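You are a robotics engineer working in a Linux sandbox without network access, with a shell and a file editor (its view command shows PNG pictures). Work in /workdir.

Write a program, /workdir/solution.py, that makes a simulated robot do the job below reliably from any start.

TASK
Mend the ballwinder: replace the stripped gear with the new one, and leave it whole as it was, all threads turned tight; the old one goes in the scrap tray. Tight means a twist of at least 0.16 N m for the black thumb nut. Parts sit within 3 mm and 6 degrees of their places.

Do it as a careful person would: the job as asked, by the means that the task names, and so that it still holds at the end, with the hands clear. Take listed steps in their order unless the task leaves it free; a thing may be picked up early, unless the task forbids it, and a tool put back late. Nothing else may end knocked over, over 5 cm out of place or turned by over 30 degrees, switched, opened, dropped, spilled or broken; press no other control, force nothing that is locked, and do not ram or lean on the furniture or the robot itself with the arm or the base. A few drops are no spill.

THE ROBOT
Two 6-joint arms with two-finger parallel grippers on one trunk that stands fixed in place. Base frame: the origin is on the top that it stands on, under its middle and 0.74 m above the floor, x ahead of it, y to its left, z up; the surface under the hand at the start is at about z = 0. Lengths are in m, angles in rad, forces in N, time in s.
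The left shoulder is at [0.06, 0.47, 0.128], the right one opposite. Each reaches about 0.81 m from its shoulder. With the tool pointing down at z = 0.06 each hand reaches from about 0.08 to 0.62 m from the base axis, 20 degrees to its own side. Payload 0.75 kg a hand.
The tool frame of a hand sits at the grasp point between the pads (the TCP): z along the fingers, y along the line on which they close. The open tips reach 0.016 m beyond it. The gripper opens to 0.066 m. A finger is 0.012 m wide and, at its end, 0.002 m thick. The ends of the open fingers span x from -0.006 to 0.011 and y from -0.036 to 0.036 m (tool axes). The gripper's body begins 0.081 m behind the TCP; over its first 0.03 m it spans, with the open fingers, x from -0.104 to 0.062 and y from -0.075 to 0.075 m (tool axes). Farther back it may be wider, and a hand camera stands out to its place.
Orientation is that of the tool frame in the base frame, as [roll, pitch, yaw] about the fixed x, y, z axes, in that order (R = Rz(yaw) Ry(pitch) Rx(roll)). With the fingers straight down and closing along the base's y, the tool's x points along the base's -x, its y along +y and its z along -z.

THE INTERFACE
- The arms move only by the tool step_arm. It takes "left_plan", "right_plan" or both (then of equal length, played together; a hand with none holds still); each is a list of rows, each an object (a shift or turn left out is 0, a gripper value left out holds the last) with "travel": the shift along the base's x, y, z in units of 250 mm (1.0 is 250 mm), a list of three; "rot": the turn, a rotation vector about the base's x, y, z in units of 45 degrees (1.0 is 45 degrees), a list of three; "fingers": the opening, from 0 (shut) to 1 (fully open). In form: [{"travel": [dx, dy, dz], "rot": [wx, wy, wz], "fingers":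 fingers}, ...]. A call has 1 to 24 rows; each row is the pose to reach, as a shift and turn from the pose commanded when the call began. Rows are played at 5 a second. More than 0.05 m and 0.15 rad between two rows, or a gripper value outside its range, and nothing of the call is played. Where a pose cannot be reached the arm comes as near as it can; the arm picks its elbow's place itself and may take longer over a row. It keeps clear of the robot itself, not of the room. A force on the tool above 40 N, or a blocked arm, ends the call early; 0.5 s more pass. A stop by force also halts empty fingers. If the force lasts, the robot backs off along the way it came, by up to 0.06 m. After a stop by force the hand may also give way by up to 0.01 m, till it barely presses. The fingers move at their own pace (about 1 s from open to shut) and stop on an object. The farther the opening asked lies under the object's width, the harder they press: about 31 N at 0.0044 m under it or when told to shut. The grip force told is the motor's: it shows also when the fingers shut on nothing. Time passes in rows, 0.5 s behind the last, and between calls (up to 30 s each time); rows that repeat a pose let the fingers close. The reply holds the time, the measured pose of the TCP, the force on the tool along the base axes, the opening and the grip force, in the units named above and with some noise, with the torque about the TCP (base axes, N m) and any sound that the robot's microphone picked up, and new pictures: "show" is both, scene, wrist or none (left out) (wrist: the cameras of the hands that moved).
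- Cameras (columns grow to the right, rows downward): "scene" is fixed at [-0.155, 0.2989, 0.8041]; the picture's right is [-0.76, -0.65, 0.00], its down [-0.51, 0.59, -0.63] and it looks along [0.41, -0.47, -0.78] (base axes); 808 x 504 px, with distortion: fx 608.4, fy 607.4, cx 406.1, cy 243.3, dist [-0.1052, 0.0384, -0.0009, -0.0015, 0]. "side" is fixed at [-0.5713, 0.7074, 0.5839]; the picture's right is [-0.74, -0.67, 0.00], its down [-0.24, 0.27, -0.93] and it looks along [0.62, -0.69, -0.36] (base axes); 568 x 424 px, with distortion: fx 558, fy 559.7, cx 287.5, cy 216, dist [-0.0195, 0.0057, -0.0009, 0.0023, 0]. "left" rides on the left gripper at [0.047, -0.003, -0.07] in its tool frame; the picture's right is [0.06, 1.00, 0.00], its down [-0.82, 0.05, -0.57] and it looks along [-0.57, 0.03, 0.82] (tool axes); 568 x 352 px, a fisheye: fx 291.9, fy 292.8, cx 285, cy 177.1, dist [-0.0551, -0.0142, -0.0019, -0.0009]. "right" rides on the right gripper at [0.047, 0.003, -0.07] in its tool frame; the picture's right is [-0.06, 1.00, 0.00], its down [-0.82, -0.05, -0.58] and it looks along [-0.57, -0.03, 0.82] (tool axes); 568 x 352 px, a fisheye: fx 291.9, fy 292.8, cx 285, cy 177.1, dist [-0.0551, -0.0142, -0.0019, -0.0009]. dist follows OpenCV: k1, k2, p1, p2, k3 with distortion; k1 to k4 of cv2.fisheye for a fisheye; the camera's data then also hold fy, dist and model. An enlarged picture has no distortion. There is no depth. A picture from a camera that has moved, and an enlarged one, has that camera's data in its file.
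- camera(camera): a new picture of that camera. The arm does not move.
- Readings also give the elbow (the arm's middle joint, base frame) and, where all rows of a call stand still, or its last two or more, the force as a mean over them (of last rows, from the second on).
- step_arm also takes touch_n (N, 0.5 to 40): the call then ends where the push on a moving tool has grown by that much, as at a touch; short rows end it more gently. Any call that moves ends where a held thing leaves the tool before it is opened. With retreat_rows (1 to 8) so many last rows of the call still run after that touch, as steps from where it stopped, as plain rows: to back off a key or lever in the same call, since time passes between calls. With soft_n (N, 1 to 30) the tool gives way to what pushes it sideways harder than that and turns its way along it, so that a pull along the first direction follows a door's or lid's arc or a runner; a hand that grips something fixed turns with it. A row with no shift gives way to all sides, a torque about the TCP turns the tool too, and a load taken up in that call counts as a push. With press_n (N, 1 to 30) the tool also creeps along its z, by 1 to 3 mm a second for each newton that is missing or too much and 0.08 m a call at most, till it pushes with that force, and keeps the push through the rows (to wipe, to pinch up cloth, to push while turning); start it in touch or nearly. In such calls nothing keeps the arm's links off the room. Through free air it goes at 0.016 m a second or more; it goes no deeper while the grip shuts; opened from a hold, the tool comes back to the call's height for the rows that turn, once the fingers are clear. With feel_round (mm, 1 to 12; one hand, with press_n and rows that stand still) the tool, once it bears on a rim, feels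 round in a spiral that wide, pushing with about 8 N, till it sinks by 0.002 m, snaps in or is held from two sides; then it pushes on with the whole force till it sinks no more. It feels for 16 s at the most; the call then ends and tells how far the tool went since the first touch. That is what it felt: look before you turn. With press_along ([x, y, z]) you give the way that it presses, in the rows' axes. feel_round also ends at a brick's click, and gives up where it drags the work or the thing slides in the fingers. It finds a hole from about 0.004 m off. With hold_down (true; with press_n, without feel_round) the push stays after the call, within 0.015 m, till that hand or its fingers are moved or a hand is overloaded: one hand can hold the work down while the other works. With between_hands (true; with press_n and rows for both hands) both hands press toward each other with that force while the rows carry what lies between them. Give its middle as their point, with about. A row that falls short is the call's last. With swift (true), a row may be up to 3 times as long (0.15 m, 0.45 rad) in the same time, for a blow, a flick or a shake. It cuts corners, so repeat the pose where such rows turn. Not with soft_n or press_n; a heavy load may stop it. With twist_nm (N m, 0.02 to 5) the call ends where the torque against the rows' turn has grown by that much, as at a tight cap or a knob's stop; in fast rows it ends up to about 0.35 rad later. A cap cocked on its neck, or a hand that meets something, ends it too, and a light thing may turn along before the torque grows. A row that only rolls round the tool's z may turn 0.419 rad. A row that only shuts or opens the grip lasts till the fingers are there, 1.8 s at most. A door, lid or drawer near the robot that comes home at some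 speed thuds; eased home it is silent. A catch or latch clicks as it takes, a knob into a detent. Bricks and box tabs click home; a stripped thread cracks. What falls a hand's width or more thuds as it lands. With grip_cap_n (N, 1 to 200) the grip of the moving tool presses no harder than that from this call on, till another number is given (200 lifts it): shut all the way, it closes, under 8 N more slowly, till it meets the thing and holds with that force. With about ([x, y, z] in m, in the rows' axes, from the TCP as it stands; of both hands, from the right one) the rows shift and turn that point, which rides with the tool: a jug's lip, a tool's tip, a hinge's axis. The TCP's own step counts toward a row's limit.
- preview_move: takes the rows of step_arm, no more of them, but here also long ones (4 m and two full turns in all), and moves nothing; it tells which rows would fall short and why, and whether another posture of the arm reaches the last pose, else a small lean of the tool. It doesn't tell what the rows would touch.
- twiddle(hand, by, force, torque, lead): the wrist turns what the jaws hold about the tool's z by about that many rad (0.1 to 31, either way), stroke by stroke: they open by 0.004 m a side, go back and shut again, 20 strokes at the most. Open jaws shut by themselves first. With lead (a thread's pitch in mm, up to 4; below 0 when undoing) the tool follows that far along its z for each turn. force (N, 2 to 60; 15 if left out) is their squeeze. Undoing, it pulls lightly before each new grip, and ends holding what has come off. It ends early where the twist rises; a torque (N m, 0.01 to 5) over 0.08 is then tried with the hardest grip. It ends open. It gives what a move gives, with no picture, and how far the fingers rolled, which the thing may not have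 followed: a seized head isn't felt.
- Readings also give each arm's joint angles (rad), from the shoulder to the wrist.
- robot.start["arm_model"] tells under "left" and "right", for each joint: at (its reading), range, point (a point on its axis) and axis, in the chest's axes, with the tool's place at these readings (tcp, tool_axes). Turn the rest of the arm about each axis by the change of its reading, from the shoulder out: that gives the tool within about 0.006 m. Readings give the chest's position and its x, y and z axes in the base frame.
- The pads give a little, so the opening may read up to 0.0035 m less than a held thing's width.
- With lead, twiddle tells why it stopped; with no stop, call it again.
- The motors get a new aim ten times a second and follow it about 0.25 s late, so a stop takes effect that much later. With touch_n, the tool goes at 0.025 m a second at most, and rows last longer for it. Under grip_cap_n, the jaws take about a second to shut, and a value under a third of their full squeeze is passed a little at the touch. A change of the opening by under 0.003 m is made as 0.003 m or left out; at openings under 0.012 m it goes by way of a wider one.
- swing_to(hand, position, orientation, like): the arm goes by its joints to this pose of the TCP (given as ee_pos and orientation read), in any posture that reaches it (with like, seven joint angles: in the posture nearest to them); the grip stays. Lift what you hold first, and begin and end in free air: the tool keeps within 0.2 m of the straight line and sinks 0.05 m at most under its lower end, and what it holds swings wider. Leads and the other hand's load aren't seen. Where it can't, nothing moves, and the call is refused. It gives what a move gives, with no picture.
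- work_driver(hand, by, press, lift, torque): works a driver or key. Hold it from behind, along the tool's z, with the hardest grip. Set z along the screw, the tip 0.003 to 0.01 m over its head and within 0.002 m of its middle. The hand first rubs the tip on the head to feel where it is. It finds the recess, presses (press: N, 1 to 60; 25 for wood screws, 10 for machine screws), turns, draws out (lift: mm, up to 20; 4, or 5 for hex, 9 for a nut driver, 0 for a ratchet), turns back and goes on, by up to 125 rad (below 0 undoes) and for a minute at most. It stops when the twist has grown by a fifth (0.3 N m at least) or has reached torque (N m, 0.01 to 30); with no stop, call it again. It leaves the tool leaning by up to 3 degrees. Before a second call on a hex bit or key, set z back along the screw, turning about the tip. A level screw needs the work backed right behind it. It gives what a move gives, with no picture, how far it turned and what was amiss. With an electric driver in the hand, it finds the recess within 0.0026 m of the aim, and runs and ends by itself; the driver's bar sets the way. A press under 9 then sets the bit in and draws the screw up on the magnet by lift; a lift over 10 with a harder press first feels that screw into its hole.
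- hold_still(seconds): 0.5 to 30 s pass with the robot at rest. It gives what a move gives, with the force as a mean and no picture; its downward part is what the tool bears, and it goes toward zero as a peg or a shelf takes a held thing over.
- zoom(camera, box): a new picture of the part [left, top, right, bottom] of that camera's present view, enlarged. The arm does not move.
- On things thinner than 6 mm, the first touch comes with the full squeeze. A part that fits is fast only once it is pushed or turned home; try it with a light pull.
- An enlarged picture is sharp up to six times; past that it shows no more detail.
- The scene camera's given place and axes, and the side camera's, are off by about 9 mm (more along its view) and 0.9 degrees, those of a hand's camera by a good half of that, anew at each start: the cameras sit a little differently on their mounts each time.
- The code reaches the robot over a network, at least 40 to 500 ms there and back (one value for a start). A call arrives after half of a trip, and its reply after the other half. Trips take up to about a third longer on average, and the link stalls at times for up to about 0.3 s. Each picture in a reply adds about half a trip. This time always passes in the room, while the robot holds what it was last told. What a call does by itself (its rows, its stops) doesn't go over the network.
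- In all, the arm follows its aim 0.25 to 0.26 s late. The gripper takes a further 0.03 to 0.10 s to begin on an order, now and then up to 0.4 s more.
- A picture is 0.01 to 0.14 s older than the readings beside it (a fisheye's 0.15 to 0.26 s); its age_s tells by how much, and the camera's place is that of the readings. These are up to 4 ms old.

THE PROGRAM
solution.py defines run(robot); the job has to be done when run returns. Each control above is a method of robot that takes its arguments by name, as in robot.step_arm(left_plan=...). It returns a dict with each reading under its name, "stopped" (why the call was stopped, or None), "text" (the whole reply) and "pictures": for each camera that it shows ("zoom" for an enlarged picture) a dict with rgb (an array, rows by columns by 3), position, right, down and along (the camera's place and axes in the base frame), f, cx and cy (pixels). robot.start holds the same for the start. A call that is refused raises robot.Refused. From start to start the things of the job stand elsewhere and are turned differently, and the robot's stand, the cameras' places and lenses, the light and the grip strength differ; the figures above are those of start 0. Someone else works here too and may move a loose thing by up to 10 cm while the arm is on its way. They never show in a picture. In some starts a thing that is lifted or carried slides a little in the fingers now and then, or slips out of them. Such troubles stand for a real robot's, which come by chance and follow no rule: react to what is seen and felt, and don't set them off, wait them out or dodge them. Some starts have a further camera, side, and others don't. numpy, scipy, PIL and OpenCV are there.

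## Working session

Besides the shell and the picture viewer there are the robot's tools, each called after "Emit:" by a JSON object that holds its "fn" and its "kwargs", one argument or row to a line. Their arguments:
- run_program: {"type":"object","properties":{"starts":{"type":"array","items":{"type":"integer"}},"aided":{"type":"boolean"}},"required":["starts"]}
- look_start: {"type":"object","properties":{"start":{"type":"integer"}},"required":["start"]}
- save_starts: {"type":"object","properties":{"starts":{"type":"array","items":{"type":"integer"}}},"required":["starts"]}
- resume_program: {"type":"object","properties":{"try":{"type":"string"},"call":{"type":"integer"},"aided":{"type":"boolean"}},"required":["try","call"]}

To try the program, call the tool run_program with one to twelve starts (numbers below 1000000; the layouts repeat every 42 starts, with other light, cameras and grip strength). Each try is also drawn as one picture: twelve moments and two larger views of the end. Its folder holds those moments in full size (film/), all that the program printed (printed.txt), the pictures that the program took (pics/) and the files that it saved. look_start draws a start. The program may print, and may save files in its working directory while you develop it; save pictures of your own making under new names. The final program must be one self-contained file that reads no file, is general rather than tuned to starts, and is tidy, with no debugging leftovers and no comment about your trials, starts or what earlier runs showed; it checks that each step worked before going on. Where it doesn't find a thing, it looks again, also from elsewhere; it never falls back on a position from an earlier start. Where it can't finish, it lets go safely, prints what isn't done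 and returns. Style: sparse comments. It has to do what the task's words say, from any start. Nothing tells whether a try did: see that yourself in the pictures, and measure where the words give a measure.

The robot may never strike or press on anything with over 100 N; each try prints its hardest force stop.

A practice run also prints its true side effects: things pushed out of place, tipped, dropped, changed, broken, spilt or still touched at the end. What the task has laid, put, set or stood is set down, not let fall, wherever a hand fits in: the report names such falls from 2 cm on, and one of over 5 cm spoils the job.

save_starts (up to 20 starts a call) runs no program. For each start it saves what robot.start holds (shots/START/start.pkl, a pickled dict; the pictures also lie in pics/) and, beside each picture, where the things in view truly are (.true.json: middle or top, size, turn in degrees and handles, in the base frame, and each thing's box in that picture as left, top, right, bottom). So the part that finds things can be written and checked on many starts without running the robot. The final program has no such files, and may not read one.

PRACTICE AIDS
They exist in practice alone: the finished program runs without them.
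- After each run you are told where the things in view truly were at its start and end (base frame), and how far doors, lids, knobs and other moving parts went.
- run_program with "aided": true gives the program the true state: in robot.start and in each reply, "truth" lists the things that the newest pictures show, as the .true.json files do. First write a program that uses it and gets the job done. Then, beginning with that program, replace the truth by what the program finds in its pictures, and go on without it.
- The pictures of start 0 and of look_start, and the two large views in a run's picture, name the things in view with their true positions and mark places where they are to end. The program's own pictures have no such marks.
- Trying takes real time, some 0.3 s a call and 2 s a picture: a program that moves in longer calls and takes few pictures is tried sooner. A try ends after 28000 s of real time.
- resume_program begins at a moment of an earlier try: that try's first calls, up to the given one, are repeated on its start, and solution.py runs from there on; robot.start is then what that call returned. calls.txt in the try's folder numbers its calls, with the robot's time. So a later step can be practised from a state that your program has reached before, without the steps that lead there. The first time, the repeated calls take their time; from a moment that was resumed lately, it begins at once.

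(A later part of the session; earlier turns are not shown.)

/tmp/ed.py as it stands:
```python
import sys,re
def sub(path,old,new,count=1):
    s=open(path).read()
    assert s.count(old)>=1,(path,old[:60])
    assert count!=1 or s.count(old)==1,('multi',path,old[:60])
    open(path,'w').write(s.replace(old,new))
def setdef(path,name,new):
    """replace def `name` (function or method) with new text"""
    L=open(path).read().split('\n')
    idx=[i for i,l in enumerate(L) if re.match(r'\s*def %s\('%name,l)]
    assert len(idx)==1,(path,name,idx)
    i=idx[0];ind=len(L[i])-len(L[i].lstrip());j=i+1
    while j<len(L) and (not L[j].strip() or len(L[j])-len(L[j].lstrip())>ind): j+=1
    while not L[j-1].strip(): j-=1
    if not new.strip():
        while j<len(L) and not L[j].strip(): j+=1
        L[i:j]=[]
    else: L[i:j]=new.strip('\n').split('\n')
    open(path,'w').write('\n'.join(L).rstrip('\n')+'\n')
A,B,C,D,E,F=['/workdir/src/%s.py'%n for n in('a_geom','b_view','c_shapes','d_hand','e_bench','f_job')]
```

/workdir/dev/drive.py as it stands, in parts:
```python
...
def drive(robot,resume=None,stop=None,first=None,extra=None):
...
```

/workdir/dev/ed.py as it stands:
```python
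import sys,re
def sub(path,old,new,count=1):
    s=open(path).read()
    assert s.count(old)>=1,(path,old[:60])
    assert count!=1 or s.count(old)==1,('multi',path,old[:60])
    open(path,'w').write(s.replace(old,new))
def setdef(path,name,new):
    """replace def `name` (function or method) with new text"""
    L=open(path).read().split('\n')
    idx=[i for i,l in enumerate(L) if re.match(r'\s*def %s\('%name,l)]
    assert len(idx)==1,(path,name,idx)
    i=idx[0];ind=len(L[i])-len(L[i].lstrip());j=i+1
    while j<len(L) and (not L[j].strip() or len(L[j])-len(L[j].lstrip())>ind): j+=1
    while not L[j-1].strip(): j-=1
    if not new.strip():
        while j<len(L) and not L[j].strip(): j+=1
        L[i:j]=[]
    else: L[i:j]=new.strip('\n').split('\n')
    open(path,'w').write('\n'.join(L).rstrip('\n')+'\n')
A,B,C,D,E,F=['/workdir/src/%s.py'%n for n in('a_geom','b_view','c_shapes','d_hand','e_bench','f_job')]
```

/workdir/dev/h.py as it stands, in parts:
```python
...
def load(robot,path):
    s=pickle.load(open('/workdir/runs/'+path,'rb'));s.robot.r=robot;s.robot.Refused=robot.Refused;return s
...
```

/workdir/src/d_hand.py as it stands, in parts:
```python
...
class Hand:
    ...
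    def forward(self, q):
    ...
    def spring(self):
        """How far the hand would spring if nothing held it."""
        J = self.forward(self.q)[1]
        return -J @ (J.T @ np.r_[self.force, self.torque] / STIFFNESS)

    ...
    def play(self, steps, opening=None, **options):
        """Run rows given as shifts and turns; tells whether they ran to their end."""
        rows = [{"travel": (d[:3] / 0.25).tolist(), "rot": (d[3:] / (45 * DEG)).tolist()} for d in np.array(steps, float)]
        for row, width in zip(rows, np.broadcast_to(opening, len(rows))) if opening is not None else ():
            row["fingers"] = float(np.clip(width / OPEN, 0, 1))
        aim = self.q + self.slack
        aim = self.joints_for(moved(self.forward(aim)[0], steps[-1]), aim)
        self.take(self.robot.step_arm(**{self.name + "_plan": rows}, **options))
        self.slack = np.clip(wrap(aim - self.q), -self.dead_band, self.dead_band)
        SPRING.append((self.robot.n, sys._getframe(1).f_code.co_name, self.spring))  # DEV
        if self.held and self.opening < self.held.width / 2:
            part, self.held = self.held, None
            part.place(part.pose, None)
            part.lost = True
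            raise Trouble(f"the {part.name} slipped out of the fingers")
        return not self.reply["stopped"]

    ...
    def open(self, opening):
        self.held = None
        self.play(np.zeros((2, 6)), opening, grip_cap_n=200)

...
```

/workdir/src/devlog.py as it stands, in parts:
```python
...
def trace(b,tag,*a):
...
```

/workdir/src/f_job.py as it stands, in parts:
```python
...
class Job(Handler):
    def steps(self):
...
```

```bash
cd /workdir && cat > dev/strokes.py <<'EOF'
import sys,re
for run in sys.argv[1:]:
    print(run);row=''
    for l in open(f'/workdir/runs/{run}/trace.txt'):
        l=l.replace('-0.0','0.0')
        if ' wound ' in l: row='%s %s tip %s'%(l.split()[0],l.split()[3],re.search(r'tip (\[.*?\])',l)[1])
        elif 'hand shut' in l and row: row+=' > '+re.search(r'tip (\[.*?\])',l)[1]+' op '+l.split()[-1]
        elif ' drift ' in l: print(re.sub(r'\b0\.','.',row+' '+re.search(r'nut.*\] W',l)[0][:-2]));row=''
        elif 'SETBACK' in l or ('!!' in l and 'torque' not in l and 'heard' not in l): print(row,l.strip()[:150])
EOF
python3 dev/strokes.py 043_start35 043_start22 | cut -c1-150; python3 dev/strokes.py 043_start21 043_start3 | grep -E '!!|043'; python3 - <<'EOF'
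import pickle,glob,numpy as np
S=sum((pickle.load(open(p,'rb')) for p in glob.glob('runs/043_*/spring.pkl')),[])
for k in {s[1] for s in S}:
    v=np.array([np.hypot(*s[2][:2]) for s in S if s[1]==k])*1e3;print(k,len(v),np.percentile(v,[50,90,99,100]).round(1))
EOF
```

```text
043_start35
131 h=1.3 tip [99.6 1.0 50.0] > [99.8 .2 50.4] op 23.2 nut [.7 .1 -.3] spring [-6.7 2.1 -5.8]
142 h=.3 tip [99.2 .0 49.2] > [98.0 -.4 49.1] op 23.8 nut [.3 1.9 .0] spring [-1.3 2.8 -8.7]
157 h=.7 tip [100.7 -.2 49.0] > [100.7 .1 49.0] op 24.2 nut [.4 .6 -.1] spring [.4 -.7 1.2]
172 h=1.2 tip [99.7 -.3 50.6] > [99.8 -.2 50.6] op 23.7 nut [.2 .0 .4] spring [-3.2 3.4 -4.7]
187 h=1.6 tip [98.0 -1.1 53.2] > [98.0 -.6 53.2] op 23.7 nut [.8 2.3 .2] spring [.8 -1.0 -2.6]
203 h=1.9 tip [96.7 .6 52.7] > [97.0 -.7 52.7] op 24.2 nut [.3 .3 -.1] spring [.4 3.0 -4.3]
213 h=2.3 tip [101.3 0.7 43.5] > [101.4 -0.1 43.3] op 30.7 214 SETBACK the fingers missed the nut by the cone
257 h=3.4 tip [100.1 .3 52.2] > [100.1 -.1 52.2] op 23.4 nut [.5 -.1 .3] spring [2.4 3.0 -5.4]
267 h=2.7 tip [100.1 -.6 51.8] > [99.7 -.5 52.2] op 22.7 nut [.9 .5 .3] spring [2.7 2.4 -5.2]
279 h=3.1 tip [99.9 .6 51.5] > [100.0 .2 51.5] op 24.2 nut [-.3 .5 .3] spring [-1.1 3.1 -4.5]
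290 h=3.4 tip [100.1 .6 52.5] > [100.4 .1 52.7] op 23.5 nut [.2 .4 .1] spring [-3.4 2.2 -3.2]
303 h=4.0 tip [99.1 .2 55.2] > [100.2 -.4 55.4] op 23.8 nut [1.0 2.2 .2] spring [2.5 -.9 -2.9]
315 h=4.3 tip [99.7 .8 53.9] > [99.8 .3 53.8] op 24.2 nut [-.4 .5 .1] spring [4.5 4.1 -6.1]
331 h=4.8 tip [99.7 -1.7 52.1] > [99.8 -.3 50.9] op 23.4 nut [.5 -.3 .3] spring [1.4 4.8 -8.1]
344 h=5.2 tip [102.1 .3 48.3] > [102.4 .2 46.5] op 23.7 nut [.7 -.9 -.1] spring [-3.3 2.7 -6.0]
357 h=5.7 tip [100.0 .7 54.1] > [100.2 -.4 54.2] op 24.2 nut [.7 .1 .1] spring [.6 .8 -1.9]
370 h=6.0 tip [100.1 -.4 56.4] > [100.2 -.1 56.4] op 23.7 nut [.3 -.1 .4] spring [.0 -1.0 .9]
383 h=7.0 tip [100.6 .6 56.1] > [100.6 .3 56.3] op 23.7 nut [-.1 -.3 -.1] spring [.7 3.1 -4.6]
043_start22
133 h=.2 tip [100.2 .4 50.2] > [100.0 .3 50.2] op 23.2 nut [-.4 .2 .5] spring [-.9 -3.2 3.2]
147 h=.0 tip [99.5 .8 48.8] > [99.6 .9 48.8] op 22.8 nut [-1.5 -.7 .8] spring [.0 3.0 -3.1]
158 h=.2 tip [100.1 1.6 49.3] > [99.8 .5 49.0] op 22.8 nut [-.9 -.5 .6] spring [-1.7 4.1 -5.7]
168 h=1.2 tip [101.3 .6 46.1] > [101.2 -1.3 44.8] op 22.5 nut [-.9 -.5 .3] spring [-2.4 3.3 -6.1]
182 h=1.8 tip [100.2 .5 50.7] > [100.2 .1 50.7] op 22.8 nut [-.9 -.5 .4] spring [-2.0 5.4 -7.6]
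194 h=2.3 tip [101.0 1.4 49.0] > [100.6 -.4 48.4] op 22.5 nut [-.7 -.2 .4] spring [-1.1 4.1 -8.3]
206 h=2.8 tip [101.5 .6 47.9] > [100.1 -.6 46.7] op 22.5 nut [.1 -.5 .3] spring [-1.7 3.1 -6.5]
220 h=3.5 tip [100.4 .4 51.6] > [100.4 -.5 51.5] op 22.5 nut [-.4 -.2 .6] spring [-.9 5.3 -5.1]
233 h=3.9 tip [99.2 .0 53.0] > [99.0 1.0 53.2] op 22.8 nut [-.1 -.3 .7] spring [-.3 3.8 -3.7]
245 h=4.3 tip [100.3 -.6 52.0] > [100.5 -1.1 52.0] op 22.5 nut [.0 -.5 .7] spring [-2.7 3.2 -4.3]
254 h=4.9 tip [98.9 .4 51.7] > [99.2 1.3 51.6] op 22.8 nut [-.6 -.6 .5] spring [1.2 3.4 -5.9]
263 h=5.5 tip [100.5 -.8 55.0] > [100.8 -.7 55.1] op 23.2 nut [-.5 -.5 -.8] spring [-1.6 4.5 -8.0]
274 h=4.9 tip [99.9 .9 51.4] > [100.0 .5 51.5] op 22.3 nut [-.2 -.7 .2] spring [.6 4.0 -10.6]
283 h=5.1 tip [99.8 -1.0 56.4] > [99.8 -.2 56.5] op 22.3 nut [.1 -.9 .4] spring [-1.0 3.9 -9.0]
294 h=5.2 tip [100.1 1.2 51.4] > [99.8 .6 50.5] op 22.3 nut [-.6 -.6 -.1] spring [2.1 6.1 -9.7]
309 h=5.7 tip [99.3 -.4 52.4] > [100.1 .2 52.5] op 23.0 nut [-.8 -1.8 .1] spring [.5 1.8 -3.5]
043_start21
043_start3
push 94 [ 3.2  6.3 10.  11.2]
travel 50 [2.  4.  5.8 5.8]
relax 69 [2.7 4.6 5.5 5.9]
spin 129 [3.5 5.3 7.2 7.5]
shut 75 [2.8 4.7 6.3 6.8]
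ease 1 [2.8 2.8 2.8 2.8]
open 76 [2.7 4.6 6.4 7.6]
go 470 [2.8 4.8 6.3 8. ]
```

```bash
cd /workdir && python3 - <<'EOF'
import sys; sys.path.insert(0,'dev')
from ed import *
sub(D,"SPRING.append((self.robot.n, sys._getframe(1).f_code.co_name, self.spring))","SPRING.append((self.robot.n, sys._getframe(1).f_code.co_name, self.spring, self.name, self.q, self.slack, np.array(steps[-1]), self.pose, self.force, self.torque, self.forward(self.q)[1], self.reply['stopped'], options))")
EOF
ls runs/043_start35/state*; cat > solution.py <<'EOF'
import sys; sys.path.insert(0,'/workdir/dev')
from drive import *
def run(robot): drive(robot,resume=('043_start35',2),stop=3)
EOF
```

```text
runs/043_start35/state_1_33.pkl
runs/043_start35/state_2_102.pkl
runs/043_start35/state_3_427.pkl
```

Emit:
{"fn": "resume_program", "kwargs": {
  "try": "043_start35",
  "call": 102,
  "aided": true
}}

```text
start 35: the program ran to its end; ended at 358 s after 253 calls; force stops 0; side effects: none; picture: runs/044_start35/film.png
truly, at the start (base frame, m): large drive gear middle [0.11, -0.147, 0.035], turned 90.0 degrees; spindle pinion middle [0.11, -0.059, 0.035], turned 90.0 degrees; new gear middle [0.249, -0.006, 0.01], turned 31.0 degrees; bridge plate middle [0.11, -0.1, 0.042], turned 90.0 degrees; black thumb nut middle [0.11, -0.2, 0.052], turned 90.0 degrees; black thumb nut middle [0.11, 0.0, 0.052], turned 90.0 degrees; ballwinder crank middle [0.131, -0.147, 0.073], turned 90.0 degrees; winding cone middle [0.11, -0.059, 0.094], turned 90.0 degrees; stripped gear middle [0.11, -0.091, 0.028], turned 90.0 degrees; scrap tray top [0.047, 0.232, 0.004], turned -147.0 degrees; ballwinder base middle [0.11, -0.1, 0.029], turned 90.0 degrees
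truly, at the end (base frame, m): large drive gear middle [0.11, -0.147, 0.035], turned 90.0 degrees; spindle pinion middle [0.11, -0.059, 0.035], turned 75.0 degrees; new gear middle [0.249, -0.006, 0.01], turned 31.0 degrees; bridge plate middle [0.11, -0.1, 0.042], turned 90.0 degrees; black thumb nut middle [0.11, -0.2, 0.052], turned 90.0 degrees; black thumb nut middle [0.201, 0.043, 0.008], turned -102.0 degrees; ballwinder crank middle [0.131, -0.147, 0.073], turned 90.0 degrees; winding cone middle [0.112, 0.096, 0.045], turned -34.0 degrees; stripped gear middle [0.11, -0.091, 0.028], turned 90.0 degrees; scrap tray top [0.047, 0.232, 0.004], turned -147.0 degrees; ballwinder base middle [0.11, -0.1, 0.029], turned 90.0 degrees; scrap tray middle [0.047, 0.232, 0.013], turned -147.0 degrees; leaflet middle [-0.205, -0.034, 0.133], turned 82.0 degrees
real 383
```

```bash
cd /workdir && cat > dev/calls.py <<'EOF'
import sys; sys.path.insert(0,'/workdir/src')
from f_job import *
S=pickle.load(open(f'/workdir/runs/{sys.argv[1]}/spring.pkl','rb'));a,b=map(int,sys.argv[2:4])
for p,s in zip(S,S[1:]):
    n,k,sp,h,q,sl,st,T,F,M,J,stop,o=s
    if a<=n<=b: print(n,k[:4],'cmd',f(st[1:3]*1e3),'mv',f(gap(p[7],T)[1:3]*1e3),'z %.1f'%(T[2,3]*1e3-16),'dq',f((q-p[4])[[1,2,4]]*1e3),'sl',f(sl[[1,2,4]]*1e3),'tq',f((-J.T@np.r_[F,M]/STIFFNESS)[[1,2,4]]*1e3))
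EOF
python3 dev/calls.py 044_start35 128 185 | sed 's/-0\.0/0/g;s/\b0\.0\b/0/g;s/\b0\././g'
```

```text
128 go cmd [-.6 1.0] mv [-.6 1.4] z 50.8 dq [3.5 -10.8 11.5] sl [12.8 -.3 -2.3] tq [-2.5 -8.8 -6.0]
129 rela cmd [-.4 6.0] mv [.3 .1] z 50.9 dq [.2 -.7 2.5] sl [-.2 .7 -2.5] tq [-3.3 -4.7 -1.5]
130 shut cmd [0 0] mv [-.5 0] z 50.9 dq [.5 -.9 -1.6] sl [-.7 1.6 -.9] tq [2.4 5.6 3.1]
131 spin cmd [0 .2] mv [1.4 0] z 51.0 dq [-1.0 1.6 3.6] sl [-6.0 4.2 -2.8] tq [7.4 8.4 3.1]
132 open cmd [0 0] mv [-.1 0] z 51.0 dq [-.8 1.3 -2.0] sl [-5.2 2.9 -.8] tq [-1.1 .3 .5]
133 spin cmd [0 -.2] mv [-.6 1.8] z 52.8 dq [0 -6.5 7.2] sl [-9.9 4.2 -2.8] tq [-1.4 -6.1 -4.2]
137 go cmd [-.1 -3.2] mv [-2.5 -.8] z 52.1 dq [.1 2.0 -13.5] sl [-6.8 4.2 .6] tq [2.3 5.9 3.5]
138 go cmd [1.4 -2.8] mv [.8 -1.3] z 50.8 dq [.8 3.2 -1.1] sl [-4.5 4.2 .3] tq [1.2 3.8 2.3]
139 go cmd [.7 -.6] mv [.6 0] z 50.8 dq [.2 -.4 3.8] sl [-4.9 4.2 -2.8] tq [-.2 -3.1 -2.1]
140 go cmd [.3 -.4] mv [.4 0] z 50.8 dq [-1.0 1.6 -.5] sl [-4.6 4.2 -2.8] tq [1.0 -.2 -.8]
141 rela cmd [-.5 -1.0] mv [0 0] z 50.8 dq [-.1 .2 -.3] sl [.1 -.2 .3] tq [3.1 .4 -1.9]
142 shut cmd [0 0] mv [0 .2] z 51.0 dq [.1 -.9 1.0] sl [0 .7 -.7] tq [3.3 -2.4 -4.6]
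143 spin cmd [0 .4] mv [7.3 -.6] z 50.4 dq [-22.3 39.4 -16.2] sl [-2.5 1.8 -2.8] tq [13.2 3.5 -5.7]
144 push cmd [-1.8 4.4] mv [0 -.1] z 50.3 dq [0 .4 -.6] sl [-9.0 -3.4 -2.2] tq [12.5 4.3 -4.7]
145 push cmd [-1.7 4.1] mv [0 0] z 50.3 dq [-1.2 2.0 -2.7] sl [-13.8 -4.2 .5] tq [3.8 -3.0 -5.7]
146 open cmd [0 0] mv [-3.3 .1] z 50.3 dq [.1 -.3 -15.4] sl [-13.8 -3.9 2.8] tq [-1.2 -1.7 -1.3]
147 spin cmd [0 -.4] mv [-5.6 6.0] z 56.4 dq [21.5 -57.5 51.8] sl [-14.3 4.2 -2.8] tq [-.3 -7.4 -6.3]
151 go cmd [2.6 -14.4] mv [.2 -10.4] z 46.0 dq [17.4 7.7 -15.8] sl [-12.6 4.2 -2.8] tq [5.3 4.8 .6]
152 go cmd [1.4 5.1] mv [1.6 -1.8] z 44.2 dq [.8 5.2 -.4] sl [-14.2 4.2 -2.8] tq [2.9 7.3 4.2]
153 go cmd [-.1 6.1] mv [.5 -.5] z 43.7 dq [-1.3 4.0 -2.9] sl [-14.2 4.2 -2.8] tq [-1.4 7.4 7.2]
154 go cmd [-.6 6.6] mv [-.2 5.7] z 49.4 dq [-14.3 4.0 -2.0] sl [-14.2 1.6 -1.5] tq [-2.5 3.3 5.0]
155 rela cmd [.6 -6.3] mv [-.4 .3] z 49.7 dq [-.5 -.2 -1.4] sl [.5 .2 1.4] tq [-.1 5.0 4.1]
156 shut cmd [0 0] mv [.3 0] z 49.7 dq [-.7 1.2 -.4] sl [1.2 -1.0 1.8] tq [2.0 5.6 3.6]
157 spin cmd [0 .4] mv [4.1 .3] z 50.0 dq [-9.1 14.4 2.0] sl [-14.1 4.2 -2.8] tq [5.2 2.8 -.4]
158 open cmd [0 0] mv [0 0] z 50.0 dq [.9 -1.5 1.9] sl [-14.1 4.2 -2.8] tq [-2.4 -2.3 -.3]
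159 spin cmd [0 -.4] mv [-3.7 3.4] z 53.4 dq [12.8 -33.4 27.7] sl [-14.2 4.2 -2.8] tq [0 -5.2 -4.8]
163 go cmd [-.7 -1.9] mv [-2.5 -.9] z 52.5 dq [-.6 4.1 -18.4] sl [-14.3 4.2 -2.8] tq [3.5 3.9 .8]
164 go cmd [1.1 -1.3] mv [.9 -3.4] z 49.1 dq [.6 10.9 -11.8] sl [-14.2 1.5 2.7] tq [2.6 5.6 3.0]
165 go cmd [.6 1.0] mv [.5 -.7] z 48.4 dq [.8 1.2 .2] sl [-14.2 1.3 2.8] tq [.8 5.9 4.7]
166 go cmd [.1 1.7] mv [.5 0] z 48.4 dq [.6 -1.2 4.1] sl [-14.2 1.9 .6] tq [.7 3.3 3.2]
167 go cmd [-.2 1.5] mv [1.4 .3] z 48.7 dq [-1.2 .9 5.5] sl [-14.2 1.9 -2.8] tq [-2.6 -2.2 .2]
168 go cmd [-1.2 1.5] mv [.1 0] z 48.7 dq [-.3 .4 -.1] sl [-14.2 1.3 -2.8] tq [-2.4 -.2 1.2]
169 go cmd [-1.4 1.6] mv [-.4 0] z 48.7 dq [-.3 .5 -2.6] sl [-14.2 -.1 -2.8] tq [-3.6 -2.0 0]
170 rela cmd [1.5 -6.8] mv [-1.0 0] z 48.7 dq [1.2 -2.0 -2.2] sl [-1.2 2.0 2.2] tq [-1.6 -2.8 -1.0]
171 shut cmd [0 0] mv [.1 0] z 48.7 dq [-.3 .5 -.2] sl [-.9 1.5 2.4] tq [0 -1.4 -1.5]
172 spin cmd [0 .4] mv [3.3 .1] z 48.8 dq [-4.4 7.1 7.5] sl [-14.1 4.2 -2.8] tq [8.1 10.3 3.7]
173 push cmd [-.8 2.0] mv [-.1 0] z 48.8 dq [-.9 1.5 -2.5] sl [-14.1 .5 -.3] tq [1.6 1.0 .6]
174 open cmd [0 0] mv [.6 0] z 48.8 dq [0 .1 2.9] sl [-14.1 .4 -2.8] tq [-2.5 -4.1 -1.6]
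175 spin cmd [0 -.4] mv [-5.5 3.9] z 52.8 dq [21.1 -49.5 38.7] sl [-14.3 4.2 -2.8] tq [-2.0 -7.5 -5.2]
179 go cmd [.7 -1.0] mv [-.6 -4.6] z 48.2 dq [.2 15.5 -25.6] sl [-14.3 4.2 -2.8] tq [-.1 5.5 4.7]
180 go cmd [1.7 3.0] mv [1.8 -3.8] z 44.4 dq [-1.4 15.8 -13.4] sl [-14.2 4.2 -2.8] tq [2.1 11.8 8.8]
181 go cmd [-.1 6.8] mv [.9 7.5] z 51.9 dq [-27.6 19.6 -16.1] sl [-5.9 -4.2 2.8] tq [-.8 8.2 7.4]
182 go cmd [.5 -10.1] mv [.5 -.4] z 51.5 dq [.6 .5 1.6] sl [14.2 -4.2 2.8] tq [.4 -1.0 -1.6]
183 go cmd [-1.0 -.3] mv [-.9 -.6] z 50.9 dq [5.7 -7.5 5.0] sl [13.9 -4.2 2.8] tq [-2.4 -9.8 -6.9]
184 rela cmd [-.2 5.4] mv [.4 0] z 50.9 dq [0 -.1 2.1] sl [0 .1 -2.1] tq [-2.8 -5.0 -2.2]
185 shut cmd [0 0] mv [-1.3 0] z 50.9 dq [1.2 -1.9 -4.1] sl [-1.2 2.0 2.0] tq [-.5 -.1 .9]
```

```bash
cd /workdir && ls && wc -l src/*.py && cat src/d_hand.py
```

```text
dev
pics
runs
shots
solution.py
src
start0
   86 src/a_geom.py
  394 src/b_view.py
  160 src/c_shapes.py
  252 src/d_hand.py
   38 src/devlog.py
  379 src/e_bench.py
  582 src/f_job.py
 1891 total
from c_shapes import *  # BUILD


# ---------------------------------------------------------------- one arm

JOINTS = [0, 1, 3, 4, 5, 6]
STIFFNESS = np.array([60, 280, 240, 100, 200, 50.0])
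SAG = 0.04
OPEN = 66 * MM
TIP = 16 * MM
PAD = 2.5 * MM
LEAD = 1 * MM / (2 * np.pi)
TOUCH = 8
HAND = 18
FALLEN = 40 * DEG
SPRING = []; import sys  # DEV
CLOSE_UP = [150, 0, 420, 270]


class Trouble(Exception):
    pass


class Belief:
    """A Kalman filter over the arms' errors and the winder's place."""

    def __init__(self):
        self.mean, self.cover = np.zeros(0), np.zeros((0, 0))

    def add(self, sigma):
        block = slice(len(self.mean), len(self.mean) + len(sigma))
        self.mean = np.pad(self.mean, (0, len(sigma)))
        self.cover = np.pad(self.cover, (0, len(sigma)))
        self.loosen(block, sigma)
        return block

    def loosen(self, block, sigma, keep=1.0):
        self.mean[block] *= keep
        self.cover[block] *= keep
        self.cover[:, block] *= keep
        self.cover[block, block] += np.diag(np.square(sigma))

    def learn(self, B, shift, cover):
        before = B @ self.cover @ B.T
        gain = self.cover @ B.T @ np.linalg.inv(before)
        share = (np.eye(len(B)) - cover @ np.linalg.inv(before))[:, :6] * sigmas(0.3, 0.15)
        self.mean += gain @ shift
        self.cover -= gain @ (before - cover - share @ share.T) @ gain.T


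class Hand:
    """An arm whose true pose is its reading plus an error learnt from its camera."""

    def __init__(self, robot, name, belief):
        self.robot, self.name, self.belief = robot, name, belief
        model, chest = robot.start["arm_model"][name], np.array(robot.start["chest position"])
        self.zero, self.limits, self.axes = (np.array(model[k])[JOINTS] for k in ("at", "range", "axis"))
        self.pivots = np.array(model["point"])[JOINTS] + chest
        self.tool = pose(model["tcp"] + chest, rotvec(np.transpose(model["tool_axes"])))
        self.shoulder = self.pivots[1]
        self.snapped = False
        self.take(robot.start)
        self.mount = self.stated_mount = inv(self.reading) @ View(robot.start["pictures"][name]).stated
        self.slack = np.zeros(6)
        self.steady = belief.add(np.r_[[2 * DEG] * 6, [0.06] * 2, sigmas(0.5, 0.3), sigmas(6, 1.5)])
        self.passing = belief.add(sigmas(1, 0.3))
        self.seen_at = self.reading
        self.held = None

    def forward(self, q):
        T, columns = np.eye(4), []
        for axis, pivot, turn in zip(self.axes, self.pivots, q - self.zero):
            columns.append((T[:3, :3] @ axis, apply(T, pivot)))
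            T = T @ pose(pivot, axis * turn) @ pose(-pivot)
        T = T @ self.tool
        axes, pivots = np.transpose(columns, (1, 0, 2))
        return T, np.c_[np.cross(axes, T[:3, 3] - pivots), axes].T

    def joints_for(self, T, q):
        for _ in range(30):
            here, J = self.forward(q)
            miss = gap(here, T)
            if norm(miss) < 1e-6:
                break
            step = np.linalg.solve(J.T @ J + 1e-5 * np.eye(6), J.T @ miss)
            q = q + step / max(1, abs(step).max() / 0.4)
        return q

    def joints_at(self, T, q):
        """The joint readings, near q, at which the hand truly is at T."""
        q = self.joints_for(T, q)
        return self.joints_for(moved(T, -self.error(q)), q)

    def reaches(self, poses):
        q = self.q
        for T in poses:
            q = self.joints_at(T, np.r_[q[:5], self.roll(T) * np.sign(self.shoulder[1])])
            within = (q > self.limits[:, 0] + 0.05) & (q < self.limits[:, 1] - 0.05)
            short = norm(gap(moved(self.forward(q)[0], self.error(q)), T)[:3])
            if not within[:5].all() or short > 5 * MM or q[4] < 0.25:  # a straight wrist may flip over
                return False
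        return True

    def take(self, reply):
        self.reply = reply
        get = lambda key: np.array(reply[f"{self.name}_{key}"])
        self.reading = pose(get("ee_pos"), Rotation.from_euler("xyz", get("orientation")).as_rotvec())
        self.q = self.joints_for(self.reading, get("joint angles")[JOINTS])
        self.dead_band = np.array([2.2, 4.2 + 21 * self.reach(self.reading), 4.2, 1.5, 2.8, 2.5]) * 1e-3
        self.opening, self.force, self.torque = float(get("opening")), get("force"), get("wrist_torque")
        self.snapped |= "snap" in str(reply.get("heard"))

    def error_basis(self, q):
        T, J = self.forward(q)
        sag = [J[:, 1] * (norm(T[:2, 3] - self.shoulder[:2]) - 0.4), J[:, 2] * (abs(J[2, 2]) - 0.28)]
        B = np.zeros((6, len(self.belief.mean)))
        B[:, self.steady] = np.c_[J, np.transpose(sag), np.kron(np.eye(2), T[:3, :3]), np.eye(6)]
        B[:, self.passing] = np.eye(6)
        return B

    def error(self, q):
        return self.error_basis(q) @ self.belief.mean

    @property
    def pose(self):
        return moved(self.reading, self.error(self.q))

    @property
    def spring(self):
        """How far the hand would spring if nothing held it."""
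        J = self.forward(self.q)[1]
        return -J @ (J.T @ np.r_[self.force, self.torque] / STIFFNESS)

    @property
    def blocked(self):
        return self.force[2] > TOUCH or norm(self.spring[:2]) > 16 * MM

    def forget(self):
        """The passing part of the error fades with the way gone since the last picture."""
        way = gap(self.seen_at, self.reading)
        keep = 0.95 * np.exp(-norm(way[:3]) / 0.15 - norm(way[3:]) / 1.5)
        self.belief.loosen(self.passing, sigmas(1.5, 0.4) * np.sqrt(1 - keep ** 2), keep)
        self.seen_at = self.reading

    def sight(self):
        self.take(self.robot.hold_still(seconds=0.5))
        self.forget()
        views = [View(self.robot.camera(camera=self.name)["pictures"][self.name]),
                 View(self.robot.zoom(camera=self.name, box=CLOSE_UP)["pictures"]["zoom"])]
        return Sight(views, self.pose @ self.mount, [(fingers(self.opening), inv(self.mount), 1.5 * MM)])

    def bearing(self, p):
        return np.arctan2(p[1] - self.shoulder[1], p[0] - self.shoulder[0])

    def roll(self, T):
        return wrap(heading(T) - self.bearing(T[:3, 3]))

    def strain(self, T):
        return 0.003 * abs(self.roll(T)) + (abs(self.roll(T)) > 2.9)

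    def reach(self, T):
        return norm(T[:2, 3] - self.shoulder[:2])

    def balls(self, opening):
        """Balls (x, y, z, r) in the tool frame that cover the hand (the first HAND of them) and its load."""
        finger = [(4, 2, 9, 7), (2, 6, -6, 11), (0, 12, -26, 18), (-2, 18, -52, 26)]
        balls = [(x, side * (y + opening / MM / 2), z, r) for x, y, z, r in finger for side in (1, -1)]
        balls += [(0, y, -94, 27) for y in (-55, -28, 0, 28, 55)]
        balls += [(-7, 0, -135, 36), (0, 0, -195, 36), (-55, 0, -125, 20), (-90, 0, -118, 28), (51, 0, -79, 17)]
        load = apply(self.held.local, self.held.dots) if self.held else np.zeros((0, 3))
        return np.r_[np.array(balls) * MM, np.pad(load, ((0, 0), (0, 1)))]

    def play(self, steps, opening=None, **options):
        """Run rows given as shifts and turns; tells whether they ran to their end."""
        rows = [{"travel": (d[:3] / 0.25).tolist(), "rot": (d[3:] / (45 * DEG)).tolist()} for d in np.array(steps, float)]
        for row, width in zip(rows, np.broadcast_to(opening, len(rows))) if opening is not None else ():
            row["fingers"] = float(np.clip(width / OPEN, 0, 1))
        aim = self.q + self.slack
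        aim = self.joints_for(moved(self.forward(aim)[0], steps[-1]), aim)
        self.take(self.robot.step_arm(**{self.name + "_plan": rows}, **options))
        self.slack = np.clip(wrap(aim - self.q), -self.dead_band, self.dead_band)
        SPRING.append((self.robot.n, sys._getframe(1).f_code.co_name, self.spring, self.name, self.q, self.slack, np.array(steps[-1]), self.pose, self.force, self.torque, self.forward(self.q)[1], self.reply['stopped'], options))  # DEV
        if self.held and self.opening < self.held.width / 2:
            part, self.held = self.held, None
            part.place(part.pose, None)
            part.lost = True
            raise Trouble(f"the {part.name} slipped out of the fingers")
        return not self.reply["stopped"]

    def way_to(self, T):
        """The change of command that brings the hand to T, taking up the joints' dead band."""
        q = self.joints_for(moved(self.reading, gap(self.pose, T)), self.q)
        q = self.joints_for(moved(T, -self.error(q)), q)
        urge = np.clip((q - self.q) / 0.004, -1, 1)
        slack = self.slack + abs(urge) * (np.sign(urge) * self.dead_band - self.slack)
        return gap(self.forward(self.q + self.slack)[0], self.forward(q + slack)[0])

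    def go(self, T, speed=0.12, opening=None, **options):
        way = self.way_to(T)
        n = int(max(norm(way[:3]) / speed * 5, norm(way[3:]) / 0.13)) + 1
        if n > 23:
            return (self.go(moved(self.pose, gap(self.pose, T) / 2), speed, opening, **options)
                    and self.go(T, speed, opening, **options))
        shares = np.arange(1, n + 1) / n if n < 3 else np.r_[(np.arange(n) + 0.6) / n, 1]
        return self.play(np.outer(shares, way), opening, **options)

    def settle(self, T, across=0.6 * MM, height=1.2 * MM, turn=0.6 * DEG, tries=12, **options):
        for _ in range(tries):
            miss = gap(self.pose, T)
            if norm(miss[:2]) < across and abs(miss[2]) < height and norm(miss[3:]) < turn:
                break
            aim = T if norm(miss[:3]) > 3 * MM else moved(self.pose, 0.7 * miss)
            if not self.go(aim, 0.05, **options) or self.blocked:
                break

    def swing(self, T):
        self.take(self.robot.swing_to(hand=self.name, position=T[:3, 3].tolist(),
                                      orientation=Rotation.from_matrix(T[:3, :3]).as_euler("xyz").tolist(),
                                      like=self.robot.start[f"{self.name}_joint angles"]))

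    def relax(self):
        self.play([gap(self.forward(self.q + self.slack)[0], self.forward(self.q)[0])])

    def open(self, opening):
        self.held = None
        self.play(np.zeros((2, 6)), opening, grip_cap_n=200)

    def shut(self, force=200):
        self.play(np.zeros((2, 6)), 0, grip_cap_n=force)

    def push(self, newtons):
        """Make the resting tool push down harder by this much, without drifting sideways."""
        J = self.forward(self.q)[1]
        return self.play([J @ (J[2] * -newtons / STIFFNESS)])

    def press(self, newtons, till_snap=False):
        for _ in range(14 if till_snap else 8):
            if abs(newtons - self.force[2]) < 3 or (till_snap and self.snapped):
                break
            self.push(np.clip((newtons - self.force[2]) / 2, -12, 5))

    def ease(self):
        if norm(self.spring[:2]) > 9 * MM:
            self.play([self.spring * (-0.7, -0.7, 0, 0, 0, 0)])
        if not -8 < self.force[2] < 4:
            self.press(1)

    def spin(self, turns, centre=None, **options):
        """Roll through these angles about the centre given or the middle of the pads, following a thread."""
        axis = -self.reading[:3, 2] - SAG * (self.reading[:3, 3] - self.shoulder) * (1, 1, 0)
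        about = self.pose[:3, 0] * (PAD if centre is None else apply(inv(self.pose), centre)[0])
        return self.play(np.outer(turns, np.r_[0, 0, LEAD, axis]), about=about.tolist(), swift=True, **options)
```

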